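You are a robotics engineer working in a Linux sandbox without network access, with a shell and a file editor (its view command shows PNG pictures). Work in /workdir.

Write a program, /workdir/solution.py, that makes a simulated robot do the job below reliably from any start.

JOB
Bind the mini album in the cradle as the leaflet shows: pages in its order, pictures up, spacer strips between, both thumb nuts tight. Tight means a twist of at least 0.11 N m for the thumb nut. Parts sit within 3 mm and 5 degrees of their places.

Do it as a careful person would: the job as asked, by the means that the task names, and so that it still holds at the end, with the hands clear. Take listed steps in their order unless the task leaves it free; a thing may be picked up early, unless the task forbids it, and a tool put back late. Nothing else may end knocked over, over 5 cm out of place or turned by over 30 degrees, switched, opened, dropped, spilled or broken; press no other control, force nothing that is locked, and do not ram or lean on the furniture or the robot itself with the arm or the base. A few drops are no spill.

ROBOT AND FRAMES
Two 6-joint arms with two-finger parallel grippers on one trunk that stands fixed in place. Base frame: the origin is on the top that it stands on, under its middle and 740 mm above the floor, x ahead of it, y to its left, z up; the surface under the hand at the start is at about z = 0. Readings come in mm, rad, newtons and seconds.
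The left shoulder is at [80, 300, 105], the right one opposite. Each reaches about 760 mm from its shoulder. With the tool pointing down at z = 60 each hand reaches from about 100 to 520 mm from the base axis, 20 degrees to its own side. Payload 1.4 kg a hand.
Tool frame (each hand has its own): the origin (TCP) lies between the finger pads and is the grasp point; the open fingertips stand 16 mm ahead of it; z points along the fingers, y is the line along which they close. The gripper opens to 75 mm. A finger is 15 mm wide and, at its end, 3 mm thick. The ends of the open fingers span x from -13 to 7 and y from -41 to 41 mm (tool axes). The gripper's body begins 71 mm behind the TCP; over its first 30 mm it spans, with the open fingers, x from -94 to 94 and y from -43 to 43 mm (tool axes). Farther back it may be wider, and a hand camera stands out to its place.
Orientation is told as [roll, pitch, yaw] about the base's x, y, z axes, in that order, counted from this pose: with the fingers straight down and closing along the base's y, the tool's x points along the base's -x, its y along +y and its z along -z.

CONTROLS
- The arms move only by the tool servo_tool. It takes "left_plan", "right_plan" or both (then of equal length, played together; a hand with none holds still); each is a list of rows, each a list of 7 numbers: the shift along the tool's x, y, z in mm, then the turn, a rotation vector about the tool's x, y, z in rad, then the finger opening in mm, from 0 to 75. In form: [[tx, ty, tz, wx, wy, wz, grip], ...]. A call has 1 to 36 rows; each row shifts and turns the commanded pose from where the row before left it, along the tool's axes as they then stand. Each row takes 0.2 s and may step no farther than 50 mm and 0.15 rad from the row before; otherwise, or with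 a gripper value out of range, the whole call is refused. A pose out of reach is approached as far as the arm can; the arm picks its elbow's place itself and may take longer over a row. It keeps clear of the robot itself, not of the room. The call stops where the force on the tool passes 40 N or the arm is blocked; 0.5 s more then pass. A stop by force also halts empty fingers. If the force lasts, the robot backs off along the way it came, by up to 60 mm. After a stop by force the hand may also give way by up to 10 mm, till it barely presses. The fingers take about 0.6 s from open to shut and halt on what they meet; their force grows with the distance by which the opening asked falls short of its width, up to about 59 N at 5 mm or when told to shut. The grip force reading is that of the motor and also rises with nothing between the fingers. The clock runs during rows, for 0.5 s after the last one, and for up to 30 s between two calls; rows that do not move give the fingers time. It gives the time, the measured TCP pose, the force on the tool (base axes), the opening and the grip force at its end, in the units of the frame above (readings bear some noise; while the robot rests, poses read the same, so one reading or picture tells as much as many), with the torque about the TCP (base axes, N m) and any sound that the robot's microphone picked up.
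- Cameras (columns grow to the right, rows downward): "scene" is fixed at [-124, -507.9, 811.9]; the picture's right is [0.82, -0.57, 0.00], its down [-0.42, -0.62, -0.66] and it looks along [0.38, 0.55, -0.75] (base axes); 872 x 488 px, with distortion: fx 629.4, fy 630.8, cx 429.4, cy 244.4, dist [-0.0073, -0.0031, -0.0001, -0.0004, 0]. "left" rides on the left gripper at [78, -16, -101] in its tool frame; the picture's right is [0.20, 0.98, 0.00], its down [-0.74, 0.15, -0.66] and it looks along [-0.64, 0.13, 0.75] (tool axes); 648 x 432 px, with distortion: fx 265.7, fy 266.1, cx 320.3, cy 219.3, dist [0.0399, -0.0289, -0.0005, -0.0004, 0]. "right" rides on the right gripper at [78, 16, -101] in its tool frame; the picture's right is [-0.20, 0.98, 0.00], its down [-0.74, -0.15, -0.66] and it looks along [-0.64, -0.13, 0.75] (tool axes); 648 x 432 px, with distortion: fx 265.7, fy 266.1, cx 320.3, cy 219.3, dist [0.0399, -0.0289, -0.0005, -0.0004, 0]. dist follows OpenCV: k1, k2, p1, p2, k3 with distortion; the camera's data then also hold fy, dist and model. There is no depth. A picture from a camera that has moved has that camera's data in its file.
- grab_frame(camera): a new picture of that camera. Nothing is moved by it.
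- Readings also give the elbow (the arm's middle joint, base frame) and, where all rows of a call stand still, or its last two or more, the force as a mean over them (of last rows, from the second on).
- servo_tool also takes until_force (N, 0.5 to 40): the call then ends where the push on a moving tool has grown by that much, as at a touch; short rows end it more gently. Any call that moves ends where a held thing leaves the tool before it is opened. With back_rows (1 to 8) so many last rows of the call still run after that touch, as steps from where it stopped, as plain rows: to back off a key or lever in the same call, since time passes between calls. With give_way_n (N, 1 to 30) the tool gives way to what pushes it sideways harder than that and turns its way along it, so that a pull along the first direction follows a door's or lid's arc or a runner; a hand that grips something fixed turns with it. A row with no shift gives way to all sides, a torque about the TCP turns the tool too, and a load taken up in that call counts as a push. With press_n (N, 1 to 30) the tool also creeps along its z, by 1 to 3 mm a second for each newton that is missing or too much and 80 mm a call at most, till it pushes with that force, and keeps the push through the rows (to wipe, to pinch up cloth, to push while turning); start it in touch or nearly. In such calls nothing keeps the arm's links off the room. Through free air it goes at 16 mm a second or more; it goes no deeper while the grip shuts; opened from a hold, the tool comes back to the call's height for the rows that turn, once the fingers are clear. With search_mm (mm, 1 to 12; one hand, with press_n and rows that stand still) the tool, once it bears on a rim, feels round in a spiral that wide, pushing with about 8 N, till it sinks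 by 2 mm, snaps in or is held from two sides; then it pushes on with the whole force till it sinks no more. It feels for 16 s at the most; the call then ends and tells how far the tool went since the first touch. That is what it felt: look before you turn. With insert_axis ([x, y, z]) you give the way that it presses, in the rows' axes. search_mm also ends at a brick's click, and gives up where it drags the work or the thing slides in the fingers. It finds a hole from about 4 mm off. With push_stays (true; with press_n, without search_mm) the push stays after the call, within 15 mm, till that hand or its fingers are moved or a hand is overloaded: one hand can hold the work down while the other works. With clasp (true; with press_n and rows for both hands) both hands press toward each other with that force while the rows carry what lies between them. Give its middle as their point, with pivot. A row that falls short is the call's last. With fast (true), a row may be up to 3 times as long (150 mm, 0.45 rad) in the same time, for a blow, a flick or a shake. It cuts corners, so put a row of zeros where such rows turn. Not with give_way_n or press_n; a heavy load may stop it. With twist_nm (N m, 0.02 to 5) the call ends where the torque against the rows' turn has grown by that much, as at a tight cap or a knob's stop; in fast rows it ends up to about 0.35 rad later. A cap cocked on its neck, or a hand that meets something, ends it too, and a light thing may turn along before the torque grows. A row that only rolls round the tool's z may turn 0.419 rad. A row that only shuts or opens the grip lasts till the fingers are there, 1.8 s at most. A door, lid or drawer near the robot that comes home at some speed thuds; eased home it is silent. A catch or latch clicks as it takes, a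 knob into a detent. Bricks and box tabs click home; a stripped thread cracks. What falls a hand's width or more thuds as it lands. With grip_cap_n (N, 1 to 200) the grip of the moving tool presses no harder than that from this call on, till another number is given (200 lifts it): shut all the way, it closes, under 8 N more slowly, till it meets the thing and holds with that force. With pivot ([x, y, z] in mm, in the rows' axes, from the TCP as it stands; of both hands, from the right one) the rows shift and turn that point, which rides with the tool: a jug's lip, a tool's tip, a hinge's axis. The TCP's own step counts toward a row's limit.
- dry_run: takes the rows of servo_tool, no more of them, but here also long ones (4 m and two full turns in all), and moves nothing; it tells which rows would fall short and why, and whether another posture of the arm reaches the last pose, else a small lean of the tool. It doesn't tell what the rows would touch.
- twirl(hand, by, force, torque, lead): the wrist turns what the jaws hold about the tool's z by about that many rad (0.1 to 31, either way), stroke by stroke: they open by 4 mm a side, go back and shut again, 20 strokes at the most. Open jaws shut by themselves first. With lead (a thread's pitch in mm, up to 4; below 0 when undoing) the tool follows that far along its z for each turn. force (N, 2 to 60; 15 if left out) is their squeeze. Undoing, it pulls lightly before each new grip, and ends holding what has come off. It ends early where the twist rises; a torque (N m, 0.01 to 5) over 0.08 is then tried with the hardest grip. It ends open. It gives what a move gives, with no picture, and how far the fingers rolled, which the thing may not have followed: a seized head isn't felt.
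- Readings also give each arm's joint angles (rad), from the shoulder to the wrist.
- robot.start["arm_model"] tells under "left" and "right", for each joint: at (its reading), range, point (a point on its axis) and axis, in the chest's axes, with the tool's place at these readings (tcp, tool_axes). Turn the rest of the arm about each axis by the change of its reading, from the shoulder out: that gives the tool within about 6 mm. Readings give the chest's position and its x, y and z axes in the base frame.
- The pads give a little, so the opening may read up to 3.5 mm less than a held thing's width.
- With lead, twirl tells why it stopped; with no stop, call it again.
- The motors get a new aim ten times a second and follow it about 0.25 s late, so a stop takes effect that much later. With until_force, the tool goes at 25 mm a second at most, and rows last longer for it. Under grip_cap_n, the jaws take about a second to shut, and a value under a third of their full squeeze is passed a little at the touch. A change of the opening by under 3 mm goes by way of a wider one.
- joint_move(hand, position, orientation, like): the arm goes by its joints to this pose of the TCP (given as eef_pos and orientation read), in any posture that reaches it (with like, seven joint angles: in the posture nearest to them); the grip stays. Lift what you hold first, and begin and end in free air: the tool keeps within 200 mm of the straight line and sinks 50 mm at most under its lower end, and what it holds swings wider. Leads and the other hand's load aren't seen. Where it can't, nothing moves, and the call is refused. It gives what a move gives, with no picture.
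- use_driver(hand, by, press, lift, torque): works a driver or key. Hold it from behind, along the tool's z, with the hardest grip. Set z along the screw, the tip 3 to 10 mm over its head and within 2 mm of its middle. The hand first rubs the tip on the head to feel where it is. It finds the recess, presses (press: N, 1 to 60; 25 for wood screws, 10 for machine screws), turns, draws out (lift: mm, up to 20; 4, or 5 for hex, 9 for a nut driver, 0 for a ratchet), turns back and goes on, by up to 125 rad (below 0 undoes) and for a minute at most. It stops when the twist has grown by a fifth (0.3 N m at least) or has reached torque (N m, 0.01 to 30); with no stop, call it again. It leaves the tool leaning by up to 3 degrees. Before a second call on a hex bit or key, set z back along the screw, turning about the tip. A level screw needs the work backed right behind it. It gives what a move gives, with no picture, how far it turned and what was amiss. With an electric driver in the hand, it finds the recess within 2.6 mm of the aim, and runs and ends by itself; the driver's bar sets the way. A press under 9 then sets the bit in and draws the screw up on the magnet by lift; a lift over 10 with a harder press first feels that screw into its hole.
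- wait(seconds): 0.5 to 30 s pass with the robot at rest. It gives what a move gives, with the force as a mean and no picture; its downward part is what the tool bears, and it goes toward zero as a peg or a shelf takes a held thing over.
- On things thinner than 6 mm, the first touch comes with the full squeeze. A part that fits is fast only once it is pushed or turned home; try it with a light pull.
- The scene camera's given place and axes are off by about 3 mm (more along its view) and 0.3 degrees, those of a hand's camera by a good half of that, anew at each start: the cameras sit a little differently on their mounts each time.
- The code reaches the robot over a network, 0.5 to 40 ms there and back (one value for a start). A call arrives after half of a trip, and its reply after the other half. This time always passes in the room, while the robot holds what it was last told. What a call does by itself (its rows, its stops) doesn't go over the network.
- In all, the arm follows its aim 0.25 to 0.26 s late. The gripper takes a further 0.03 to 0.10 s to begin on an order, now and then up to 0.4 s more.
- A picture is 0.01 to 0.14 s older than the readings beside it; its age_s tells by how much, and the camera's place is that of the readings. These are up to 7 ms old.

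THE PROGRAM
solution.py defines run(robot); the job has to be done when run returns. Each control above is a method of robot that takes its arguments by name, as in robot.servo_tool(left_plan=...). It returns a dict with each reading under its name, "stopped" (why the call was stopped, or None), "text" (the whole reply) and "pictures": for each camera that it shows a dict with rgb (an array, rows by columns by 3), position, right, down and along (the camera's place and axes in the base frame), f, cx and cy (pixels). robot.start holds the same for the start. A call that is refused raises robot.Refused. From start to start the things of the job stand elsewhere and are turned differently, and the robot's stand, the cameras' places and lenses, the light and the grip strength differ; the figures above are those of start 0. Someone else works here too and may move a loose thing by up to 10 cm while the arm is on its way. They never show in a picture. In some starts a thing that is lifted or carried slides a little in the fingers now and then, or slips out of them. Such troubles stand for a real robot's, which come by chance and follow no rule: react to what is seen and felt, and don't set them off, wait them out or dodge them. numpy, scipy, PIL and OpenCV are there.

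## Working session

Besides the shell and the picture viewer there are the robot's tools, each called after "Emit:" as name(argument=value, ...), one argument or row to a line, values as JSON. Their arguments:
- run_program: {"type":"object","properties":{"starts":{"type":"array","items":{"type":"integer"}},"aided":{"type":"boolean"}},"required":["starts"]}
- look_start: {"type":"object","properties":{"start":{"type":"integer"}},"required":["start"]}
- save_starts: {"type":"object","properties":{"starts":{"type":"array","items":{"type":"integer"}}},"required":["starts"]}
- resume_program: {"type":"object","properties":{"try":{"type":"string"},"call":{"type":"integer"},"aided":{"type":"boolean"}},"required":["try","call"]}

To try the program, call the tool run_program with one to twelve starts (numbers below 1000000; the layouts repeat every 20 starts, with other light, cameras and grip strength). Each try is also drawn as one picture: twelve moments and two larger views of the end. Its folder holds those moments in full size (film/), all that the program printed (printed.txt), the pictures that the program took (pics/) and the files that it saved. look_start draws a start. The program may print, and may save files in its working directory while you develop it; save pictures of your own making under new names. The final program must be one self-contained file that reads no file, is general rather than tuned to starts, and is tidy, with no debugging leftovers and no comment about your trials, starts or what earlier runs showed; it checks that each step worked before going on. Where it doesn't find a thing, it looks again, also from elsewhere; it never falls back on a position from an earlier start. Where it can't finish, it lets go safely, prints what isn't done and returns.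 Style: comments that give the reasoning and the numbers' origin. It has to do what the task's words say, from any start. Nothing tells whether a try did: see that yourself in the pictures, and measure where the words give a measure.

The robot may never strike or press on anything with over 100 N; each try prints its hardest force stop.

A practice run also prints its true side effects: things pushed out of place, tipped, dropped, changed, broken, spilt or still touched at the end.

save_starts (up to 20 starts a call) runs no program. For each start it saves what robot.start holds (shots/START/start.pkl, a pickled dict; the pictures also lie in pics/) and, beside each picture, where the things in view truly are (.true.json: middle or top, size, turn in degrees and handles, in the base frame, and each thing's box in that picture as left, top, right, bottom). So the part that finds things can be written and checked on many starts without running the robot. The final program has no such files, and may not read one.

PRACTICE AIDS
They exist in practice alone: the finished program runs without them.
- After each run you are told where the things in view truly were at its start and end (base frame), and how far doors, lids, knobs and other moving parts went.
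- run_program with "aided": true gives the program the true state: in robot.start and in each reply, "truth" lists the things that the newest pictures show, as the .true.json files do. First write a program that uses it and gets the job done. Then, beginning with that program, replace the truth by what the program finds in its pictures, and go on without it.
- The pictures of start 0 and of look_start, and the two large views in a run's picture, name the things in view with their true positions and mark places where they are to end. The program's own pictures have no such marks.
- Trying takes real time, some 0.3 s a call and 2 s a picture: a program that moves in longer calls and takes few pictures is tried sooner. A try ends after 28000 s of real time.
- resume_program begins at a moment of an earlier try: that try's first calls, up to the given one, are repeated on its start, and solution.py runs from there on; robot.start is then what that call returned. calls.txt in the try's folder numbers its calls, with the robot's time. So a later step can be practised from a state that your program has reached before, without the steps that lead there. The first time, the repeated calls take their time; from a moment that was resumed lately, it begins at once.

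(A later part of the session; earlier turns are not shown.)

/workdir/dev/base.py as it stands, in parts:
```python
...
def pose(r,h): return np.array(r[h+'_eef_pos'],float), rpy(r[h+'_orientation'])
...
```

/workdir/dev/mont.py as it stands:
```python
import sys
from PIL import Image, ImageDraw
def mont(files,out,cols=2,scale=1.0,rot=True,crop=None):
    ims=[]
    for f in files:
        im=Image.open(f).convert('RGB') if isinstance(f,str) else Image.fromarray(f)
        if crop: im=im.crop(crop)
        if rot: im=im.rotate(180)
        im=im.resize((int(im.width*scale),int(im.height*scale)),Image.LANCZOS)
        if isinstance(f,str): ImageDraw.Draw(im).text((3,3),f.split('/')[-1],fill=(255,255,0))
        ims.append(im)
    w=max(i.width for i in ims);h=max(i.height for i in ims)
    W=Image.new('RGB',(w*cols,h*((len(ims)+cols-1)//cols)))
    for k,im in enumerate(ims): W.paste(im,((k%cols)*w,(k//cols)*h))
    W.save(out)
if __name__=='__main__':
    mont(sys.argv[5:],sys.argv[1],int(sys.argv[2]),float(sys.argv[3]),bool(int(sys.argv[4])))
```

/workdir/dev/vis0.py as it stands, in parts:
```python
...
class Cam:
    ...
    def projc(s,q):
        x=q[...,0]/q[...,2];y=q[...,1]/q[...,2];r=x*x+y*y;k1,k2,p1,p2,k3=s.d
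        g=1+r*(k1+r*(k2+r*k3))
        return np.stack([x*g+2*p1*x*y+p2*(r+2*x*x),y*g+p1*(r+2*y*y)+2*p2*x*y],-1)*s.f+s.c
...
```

```bash
cd /workdir; cat > dev/kin0.py <<'EOF'
import numpy as np
from scipy.spatial.transform import Rotation as Rot
JI=[0,1,3,4,5,6]
class Kin:
    def __init__(s,m,chest=np.array([0,0,105.])):
        s.at=np.array(m['at'])[JI]; s.pt=np.array(m['point'])[JI]+chest; s.ax=np.array(m['axis'])[JI]; s.ax/=np.linalg.norm(s.ax,axis=1)[:,None]
        s.tcp=np.array(m['tcp'])+chest; u,_,v=np.linalg.svd(np.array(m['tool_axes']).T); s.R=u@v
    def fk(s,q):
        R=np.eye(3);t=np.zeros(3);A=[];P=[]
        for a,p,d in zip(s.ax,s.pt,q-s.at):
            A.append(R@a);P.append(R@p+t)
            Q=Rot.from_rotvec(a*d).as_matrix(); t=t+R@(p-Q@p); R=R@Q
        return R@s.tcp+t,R@s.R,np.array(A),np.array(P)
EOF
cat > /tmp/t.py <<'EOF'
import sys,pickle; sys.path.insert(0,'dev')
from kin0 import *; from base import pose
from scipy.optimize import least_squares
np.set_printoptions(precision=2,suppress=True,linewidth=200)
for s in(0,18):
  am,out=pickle.load(open(f'dev/loc{s}.pkl','rb'))
  for h in('left','right'):
    K=Kin(am[h]); D=[o for o in out if o[1]==h and o[2]!='side']
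    Q=[np.array(o[3][h+'_joint angles'])[JI] for o in D]
    e=np.array([K.fk(q)[0]-pose(o[3],h)[0] for q,o in zip(Q,D)]); print(s,h,'fk err',e.mean(0),e.std(0))
    def res(x):
        out=[]
        for q,o in zip(Q,D):
            p0,R0,A,P=K.fk(q); 
            tq=np.cross(p0-P,[0,0,-1.]); tq=(tq*A).sum(1)/300
            p1,R1,_,_=K.fk(q+x[:6]+np.r_[0,x[18:20]*tq[1:3],0,0,0])
            dR=R1@R0.T; pc=p1+dR@(o[4]-p0)+R1@x[6:9]; Rc=Rot.from_rotvec(R1@x[9:12]).as_matrix()@dR@o[5]
            B=Rot.from_rotvec(x[15:18]).as_matrix(); pc=B@(pc-P[0])+P[0]+x[12:15]; Rc=B@Rc
            w=.3 if o[2] in('small','rot') else 1
            out.append(np.r_[pc-o[6],Rot.from_matrix(Rc@o[7].T).as_rotvec()*150])
        return np.array(out)
    W=np.array([.3 if o[2] in('small','rot') else 1 for o in D])[:,None]
    for name,sg in(('offs',[.05]*6+[2]*3+[.003]*3+[1e-4]*3+[1e-6]*3+[1e-6]*2),('all',[.05]*6+[2]*3+[.003]*3+[3]*3+[.01]*3+[.02]*2)):
        sg=np.array(sg)
        f=least_squares(lambda x:np.r_[(res(x*sg)*W).ravel()/.4,x],np.zeros(20),loss='soft_l1'); x=f.x*sg; r=res(x)
        print(' ',name,'q',np.degrees(x[:6]),'mount',x[6:9],np.degrees(x[9:12]),'base',x[12:15],np.degrees(x[15:18]),'comp',np.degrees(x[18:]),'rms',np.sqrt(np.median(r**2,0))*1.48,'max',abs(r).max(0))
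EOF
python3 /tmp/t.py; python3 - <<'EOF'
import sys,pickle; sys.path.insert(0,'/workdir/dev')
from mont import mont
am,log=pickle.load(open('/workdir/runs/004_start0/log.pkl','rb'))
am,log2=pickle.load(open('/workdir/runs/004_start18/log.pkl','rb'))
mont([l[2]['pictures'][l[0]]['rgb'] for l in (log[5],log[48],log[101],log2[102],log2[52],log2[56])],'/tmp/a.png',3)
EOF
```

```text
0 left fk err [-0.    0.13 -0.05] [0.29 0.27 0.23]
  offs q [-2.51  3.05 -2.82  5.29  0.38 -2.91] mount [2.69 0.61 0.32] [-0.37 -0.12 -0.01] base [ 0. -0. -0.] [-0. -0.  0.] comp [-0. -0.] rms [0.61 2.61 0.71 1.22 0.22 0.38] max [ 7.73 13.89  8.98  1.92  1.21  0.66]
  all q [ 0.03  0.47  0.37  4.81 -0.39 -0.46] mount [2.27 0.32 0.44] [-0.09 -0.15 -0.01] base [22.52  0.02 -2.26] [ 0.12 -1.02 -0.  ] comp [0.25 0.24] rms [0.38 0.39 0.3  0.17 0.16 0.39] max [0.75 0.95 0.6  0.57 0.59 0.67]
0 right fk err [ 0.02 -0.03 -0.02] [0.21 0.26 0.29]
  offs q [ 1.93 -0.18  4.91 -6.94  1.27  0.77] mount [ -2.21  -0.25 -18.31] [ 0.11 -0.25  0.01] base [-0. -0.  0.] [-0. -0.  0.] comp [ 0. -0.] rms [0.96 2.33 1.35 1.01 0.31 0.36] max [6.27 6.45 2.18 1.74 1.21 0.72]
  all q [ 0.24  0.51  0.22 -3.04  0.38 -0.88] mount [-2.26 -0.27 -0.22] [ 0.01 -0.2  -0.  ] base [-10.19   0.46   1.64] [-0.02 -1.09  0.01] comp [0.35 0.32] rms [0.43 0.48 0.19 0.17 0.3  0.36] max [1.14 0.83 0.46 0.44 0.33 0.73]
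18 left fk err [-0.01  0.03  0.01] [0.21 0.24 0.24]
  offs q [ 1.7  -0.36  5.67 -8.22 -0.13  1.21] mount [ -1.86   0.54 -17.92] [-0.23 -0.05 -0.02] base [-0. -0.  0.] [ 0. -0. -0.] comp [ 0. -0.] rms [1.05 2.26 1.26 1.18 0.36 0.39] max [8.21 7.61 3.   1.51 1.86 0.62]
  all q [-0.21  0.23  0.4  -3.62 -1.18 -0.65] mount [-1.76  0.62  0.25] [-0.09 -0.02 -0.01] base [-10.88   0.84  -1.  ] [ 0.32 -1.14  0.01] comp [0.37 0.24] rms [0.5  0.33 0.21 0.1  0.19 0.37] max [0.78 0.79 0.39 0.35 0.35 0.59]
18 right fk err [-0.   -0.04 -0.04] [0.25 0.26 0.26]
  offs q [ 1.6  -1.16  4.78 -6.06  0.36  4.52] mount [  1.92   1.18 -11.5 ] [ 0.1  -0.16 -0.01] base [-0. -0.  0.] [-0. -0.  0.] comp [ 0. -0.] rms [0.95 1.65 1.6  1.34 0.34 0.31] max [4.34 8.12 6.18 2.28 1.56 0.79]
  all q [-0.05  0.62  0.23 -3.01 -0.82  2.91] mount [ 1.93  1.16 -0.18] [ 0.01 -0.12 -0.01] base [-10.62  -2.99   1.03] [-0.15 -1.38 -0.  ] comp [0.31 0.03] rms [0.38 0.39 0.2  0.19 0.29 0.32] max [1.52 0.88 0.62 0.49 0.4  0.8 ]
```

View /tmp/a.png

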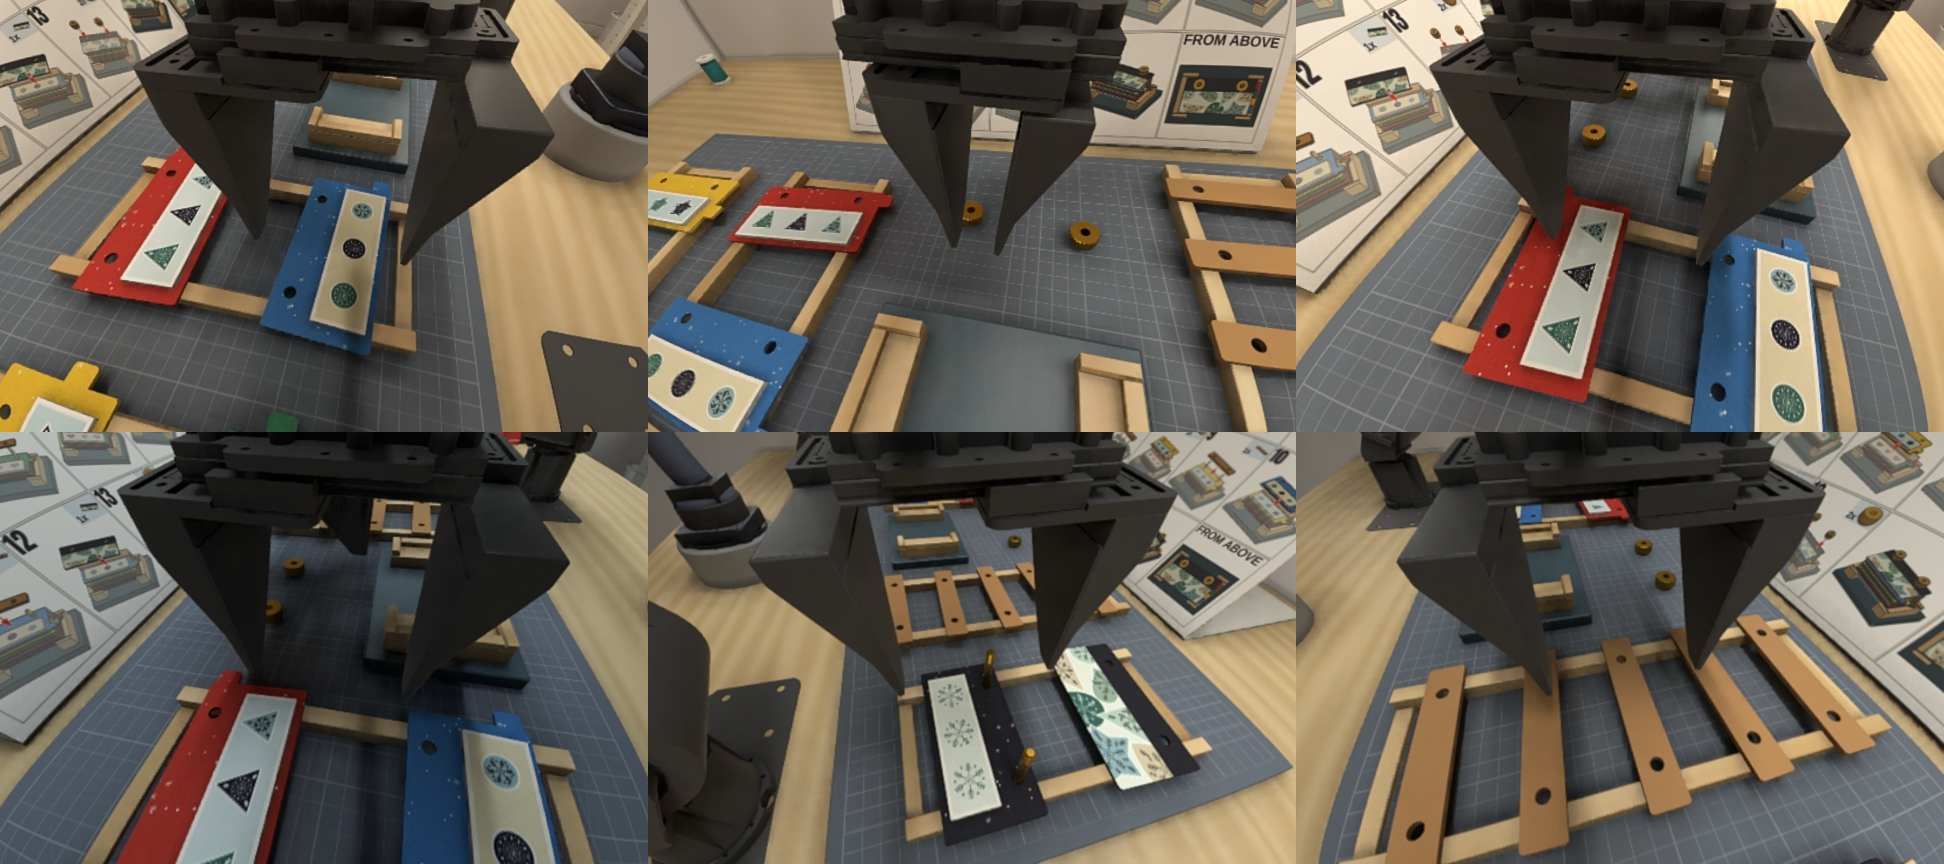

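```bash
cd /workdir; cat >> dev/grid.py <<'EOF'
def rectplane(cam,o,ea,eb,ra,rb,s,grid=10,gain=1):
    """picture of the plane o+a*ea+b*eb; a to the right, b downward; ticks every grid mm"""
    A,B=np.meshgrid(np.arange(ra[0],ra[1],1/s),np.arange(rb[0],rb[1],1/s))
    P=np.array(o)+A[...,None]*np.array(ea)+B[...,None]*np.array(eb); q=(P-cam.p)@cam.R
    uv=cam.projc(q).astype(np.float32); uv[(q[...,2]<5)|(np.hypot(q[...,0],q[...,1])>1.55*q[...,2])]=-50
    im=cv2.remap(cam.rgb,uv[...,0],uv[...,1],cv2.INTER_CUBIC)
    im=np.clip(im.astype(float)*gain,0,255).astype(np.uint8)
    if grid:
        for a in np.arange(np.ceil(ra[0]/grid)*grid,ra[1],grid):
            cv2.putText(im,'%d'%a,(int((a-ra[0])*s),10),0,.35,(255,255,0))
            for b in np.arange(np.ceil(rb[0]/grid)*grid,rb[1],grid):
                cv2.drawMarker(im,(int(round((a-ra[0])*s)),int(round((b-rb[0])*s))),(0,255,0),0,5)
        for b in np.arange(np.ceil(rb[0]/grid)*grid,rb[1],grid): cv2.putText(im,'%d'%b,(0,int((b-rb[0])*s)),0,.35,(255,255,0))
    return im
EOF
cat > /tmp/t.py <<'EOF'
import sys; sys.path.insert(0,'dev')
from grid import *; from mont import mont; from base import pose
am,log=pickle.load(open('runs/004_start0/log.pkl','rb'))
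ims=[]
for k,mt in((2,[2.27,.32,-2.3]),(52,[-2.26,-.27,2.3])):
    h,r,g=log[k][:3]; cam=Cam(g['pictures'][h]); p,R=pose(r,h)
    cam.p=R.T@(cam.p-p)+mt; cam.R=R.T@cam.R; print(cam.p,cam.R.T.round(4),r[h+'_opening'])
    s=1 if h=='left' else -1
    ims.append(rectplane(cam,[0,s*37.5,0],[1,0,0],[0,0,1],(-40,30),(-70,25),7,gain=2.5))
    ims.append(cv2.resize(np.clip(cam.rgb[150:260,225:415]*2.5,0,255).astype(np.uint8),None,fx=4,fy=4,interpolation=cv2.INTER_CUBIC)[::-1,::-1])
mont(ims,'/tmp/a.png',2,rot=False)
EOF
python3 /tmp/t.py
```

```text
[  80.71434927  -15.23269087 -104.01459028] [[ 0.2037  0.979  -0.0016]
 [-0.7392  0.1527 -0.656 ]
 [-0.642   0.1349  0.7548]] 75.0
[ 75.02507931  15.7893184  -98.23230729] [[-0.2018  0.9794  0.0017]
 [-0.7385 -0.151  -0.6571]
 [-0.6433 -0.1338  0.7538]] 75.0
```

View /tmp/a.png

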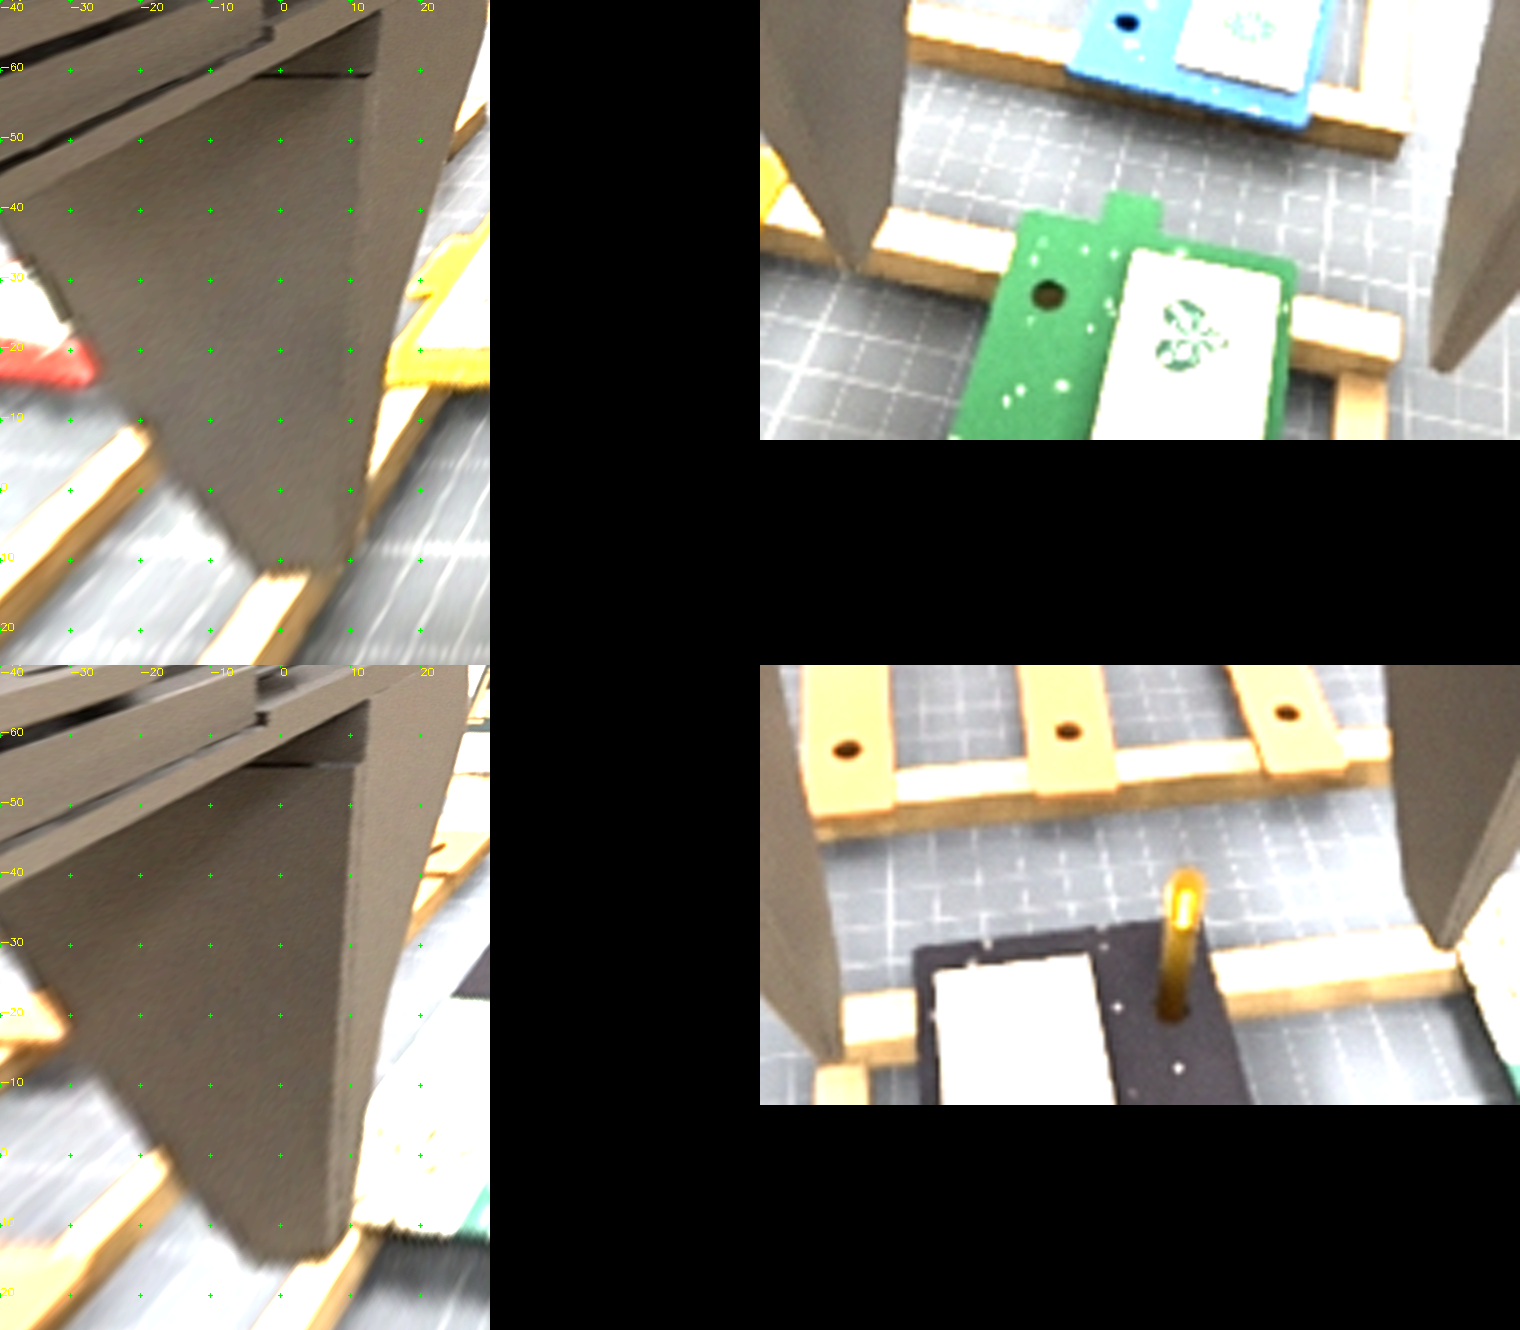

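```bash
cd /workdir; cat > dev/data0.py <<'EOF'
from grid import *
def views(s):
    am,log=pickle.load(open(f'/workdir/runs/004_start{s}/log.pkl','rb')); _,loc=pickle.load(open(f'/workdir/dev/loc{s}.pkl','rb'))
    out={}
    for k,h,tag,r,p0,R0,p,R,i in loc:
        c=Cam(log[k][2]['pictures'][h]); c.p0,c.R0=c.p,c.R; c.p,c.R=p,R; c.r=r; c.h=h; out[k]=c
    return out
def axes(yaw):
    a=np.radians(yaw); return np.array([np.cos(a),np.sin(a),0]),np.array([np.sin(a),-np.cos(a),0])
EOF
cat > /tmp/t.py <<'EOF'
import sys; sys.path.insert(0,'dev')
from data0 import *; from mont import mont
V=views(0)
ims=[rectplane(V[5],[225,181,22],*axes(-93),(-68,68),(-38,38),6.5,gain=1.3),
rectplane(V[5],[225,181,26],*axes(-93),(-68,68),(-38,38),6.5,gain=1.3),
rectplane(V[52],[225,-295,23],*axes(-90),(-68,68),(-38,38),6.5,gain=1.6),
rectplane(V[51],[335,-295,23],*axes(-92),(-68,68),(-38,38),6.5,gain=1.6),
rectplane(V[56],[290,-145,24],*axes(-90),(-68,68),(-18,18),6.5,gain=1.3),
rectplane(V[7],[335,181,22],*axes(-87),(-68,68),(-38,38),6.5,gain=1.3),
]
mont(ims,'/tmp/a.png',2,rot=False)
EOF
python3 /tmp/t.py
```

```text
(no output)
```

View /tmp/a.png

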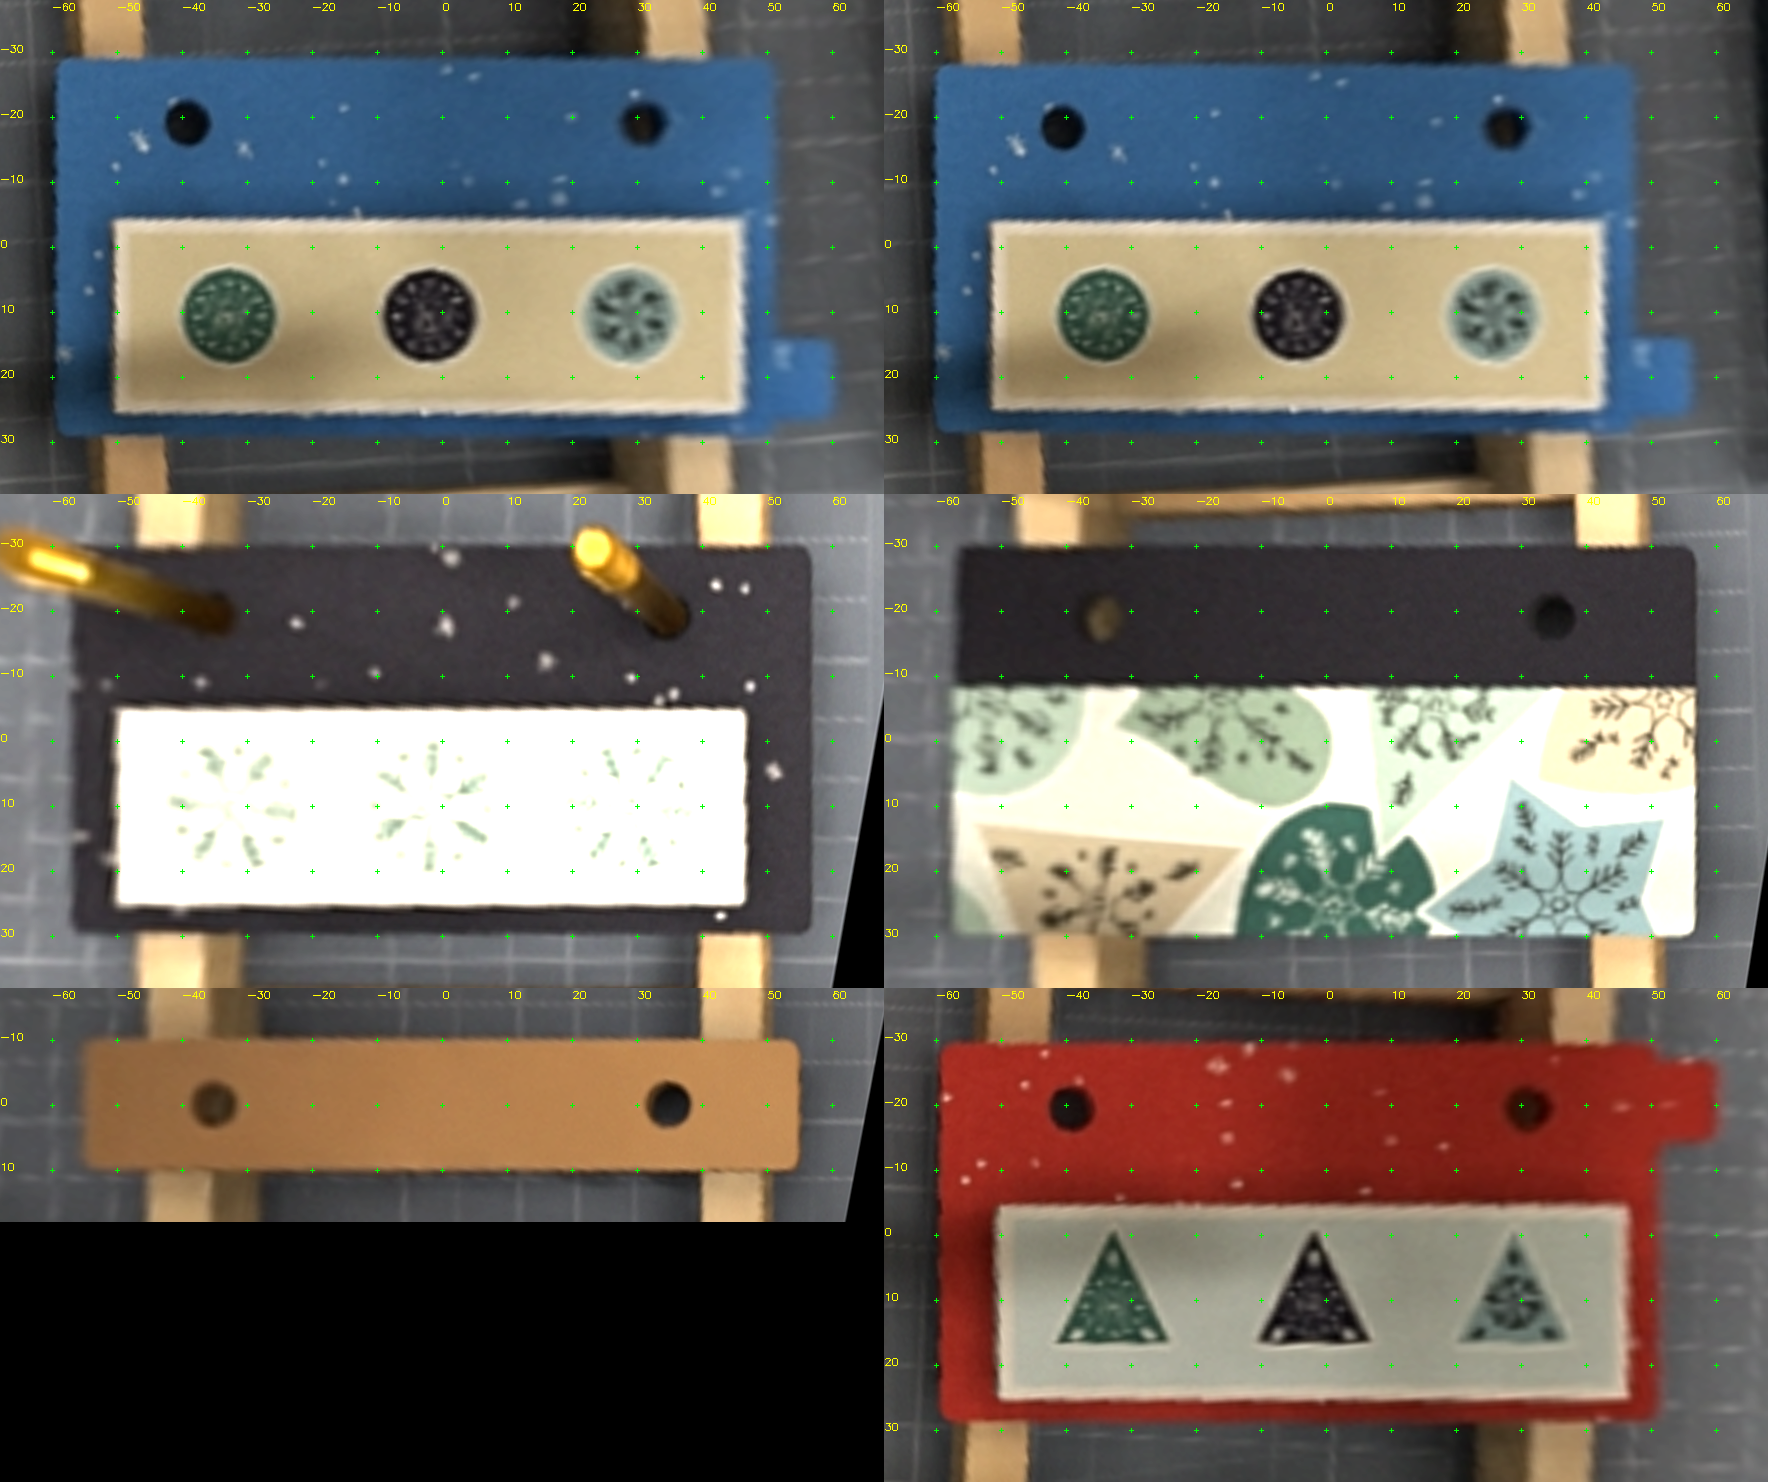

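```bash
cd /workdir; cat > /tmp/t.py <<'EOF'
import sys; sys.path.insert(0,'dev')
from data0 import *; from mont import mont
V=views(0)
ims=[rectplane(V[11],[230,20,38],*axes(-90),(-80,80),(-55,55),5.5,gain=1.3),
rectplane(V[62],[230,20,38],*axes(-90),(-80,80),(-55,55),5.5,gain=1.3),
rectplane(V[45],[230,20,38],*axes(-90),(-80,80),(-55,55),5.5,gain=1.3),
cv2.resize(V[11].rgb[::-1,::-1][170:432,150:500],None,fx=2.5,fy=2.3,interpolation=cv2.INTER_CUBIC)]
mont(ims,'/tmp/a.png',2,rot=False)
EOF
python3 /tmp/t.py
```

```text
(no output)
```

View /tmp/a.png

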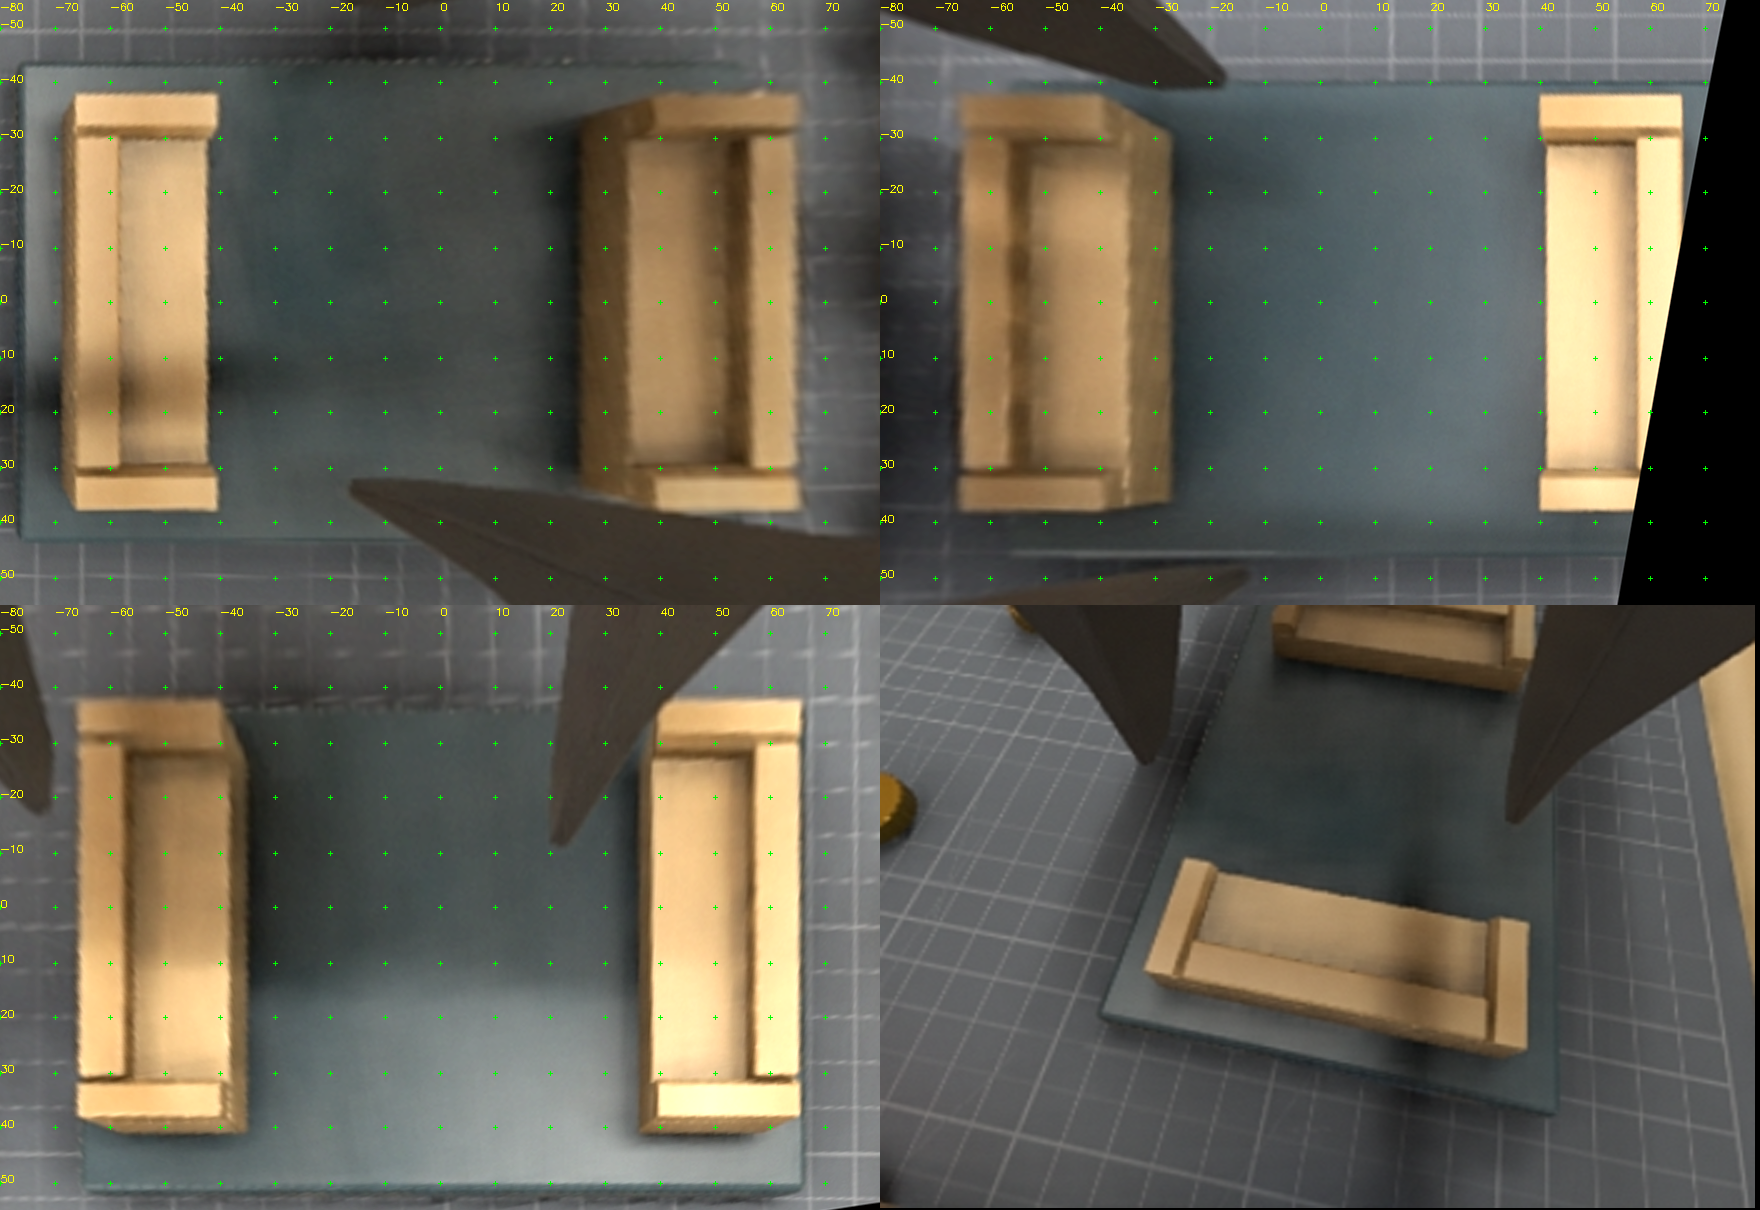

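```bash
cd /workdir; cat > /tmp/t.py <<'EOF'
import sys; sys.path.insert(0,'dev')
from data0 import *; from mont import mont
V=views(0)
def show(im):
    im=cv2.resize(np.clip(im[130:432,80:540]*1.8,0,255).astype(np.uint8),None,fx=2,fy=2,interpolation=cv2.INTER_CUBIC)
    for u in range(80,540,20):
        cv2.putText(im,'%d'%u,(2*(u-80),10),0,.35,(255,0,0))
        for v in range(140,432,20): cv2.drawMarker(im,(2*(u-80),2*(v-130)),(0,255,0),0,3)
    for v in range(140,432,20): cv2.putText(im,'%d'%v,(0,2*(v-130)),0,.35,(255,0,0))
    return im
mx=np.percentile([V[k].rgb for k in list(range(12))+[42,43,44,45,46]],90,axis=0)
mont([show(mx),show(V[48].rgb)],'/tmp/a.png',2,rot=False)
print(V[48].r['left_opening'],V[49].r['left_opening'])
EOF
python3 /tmp/t.py
```

```text
20.1 0.0
```

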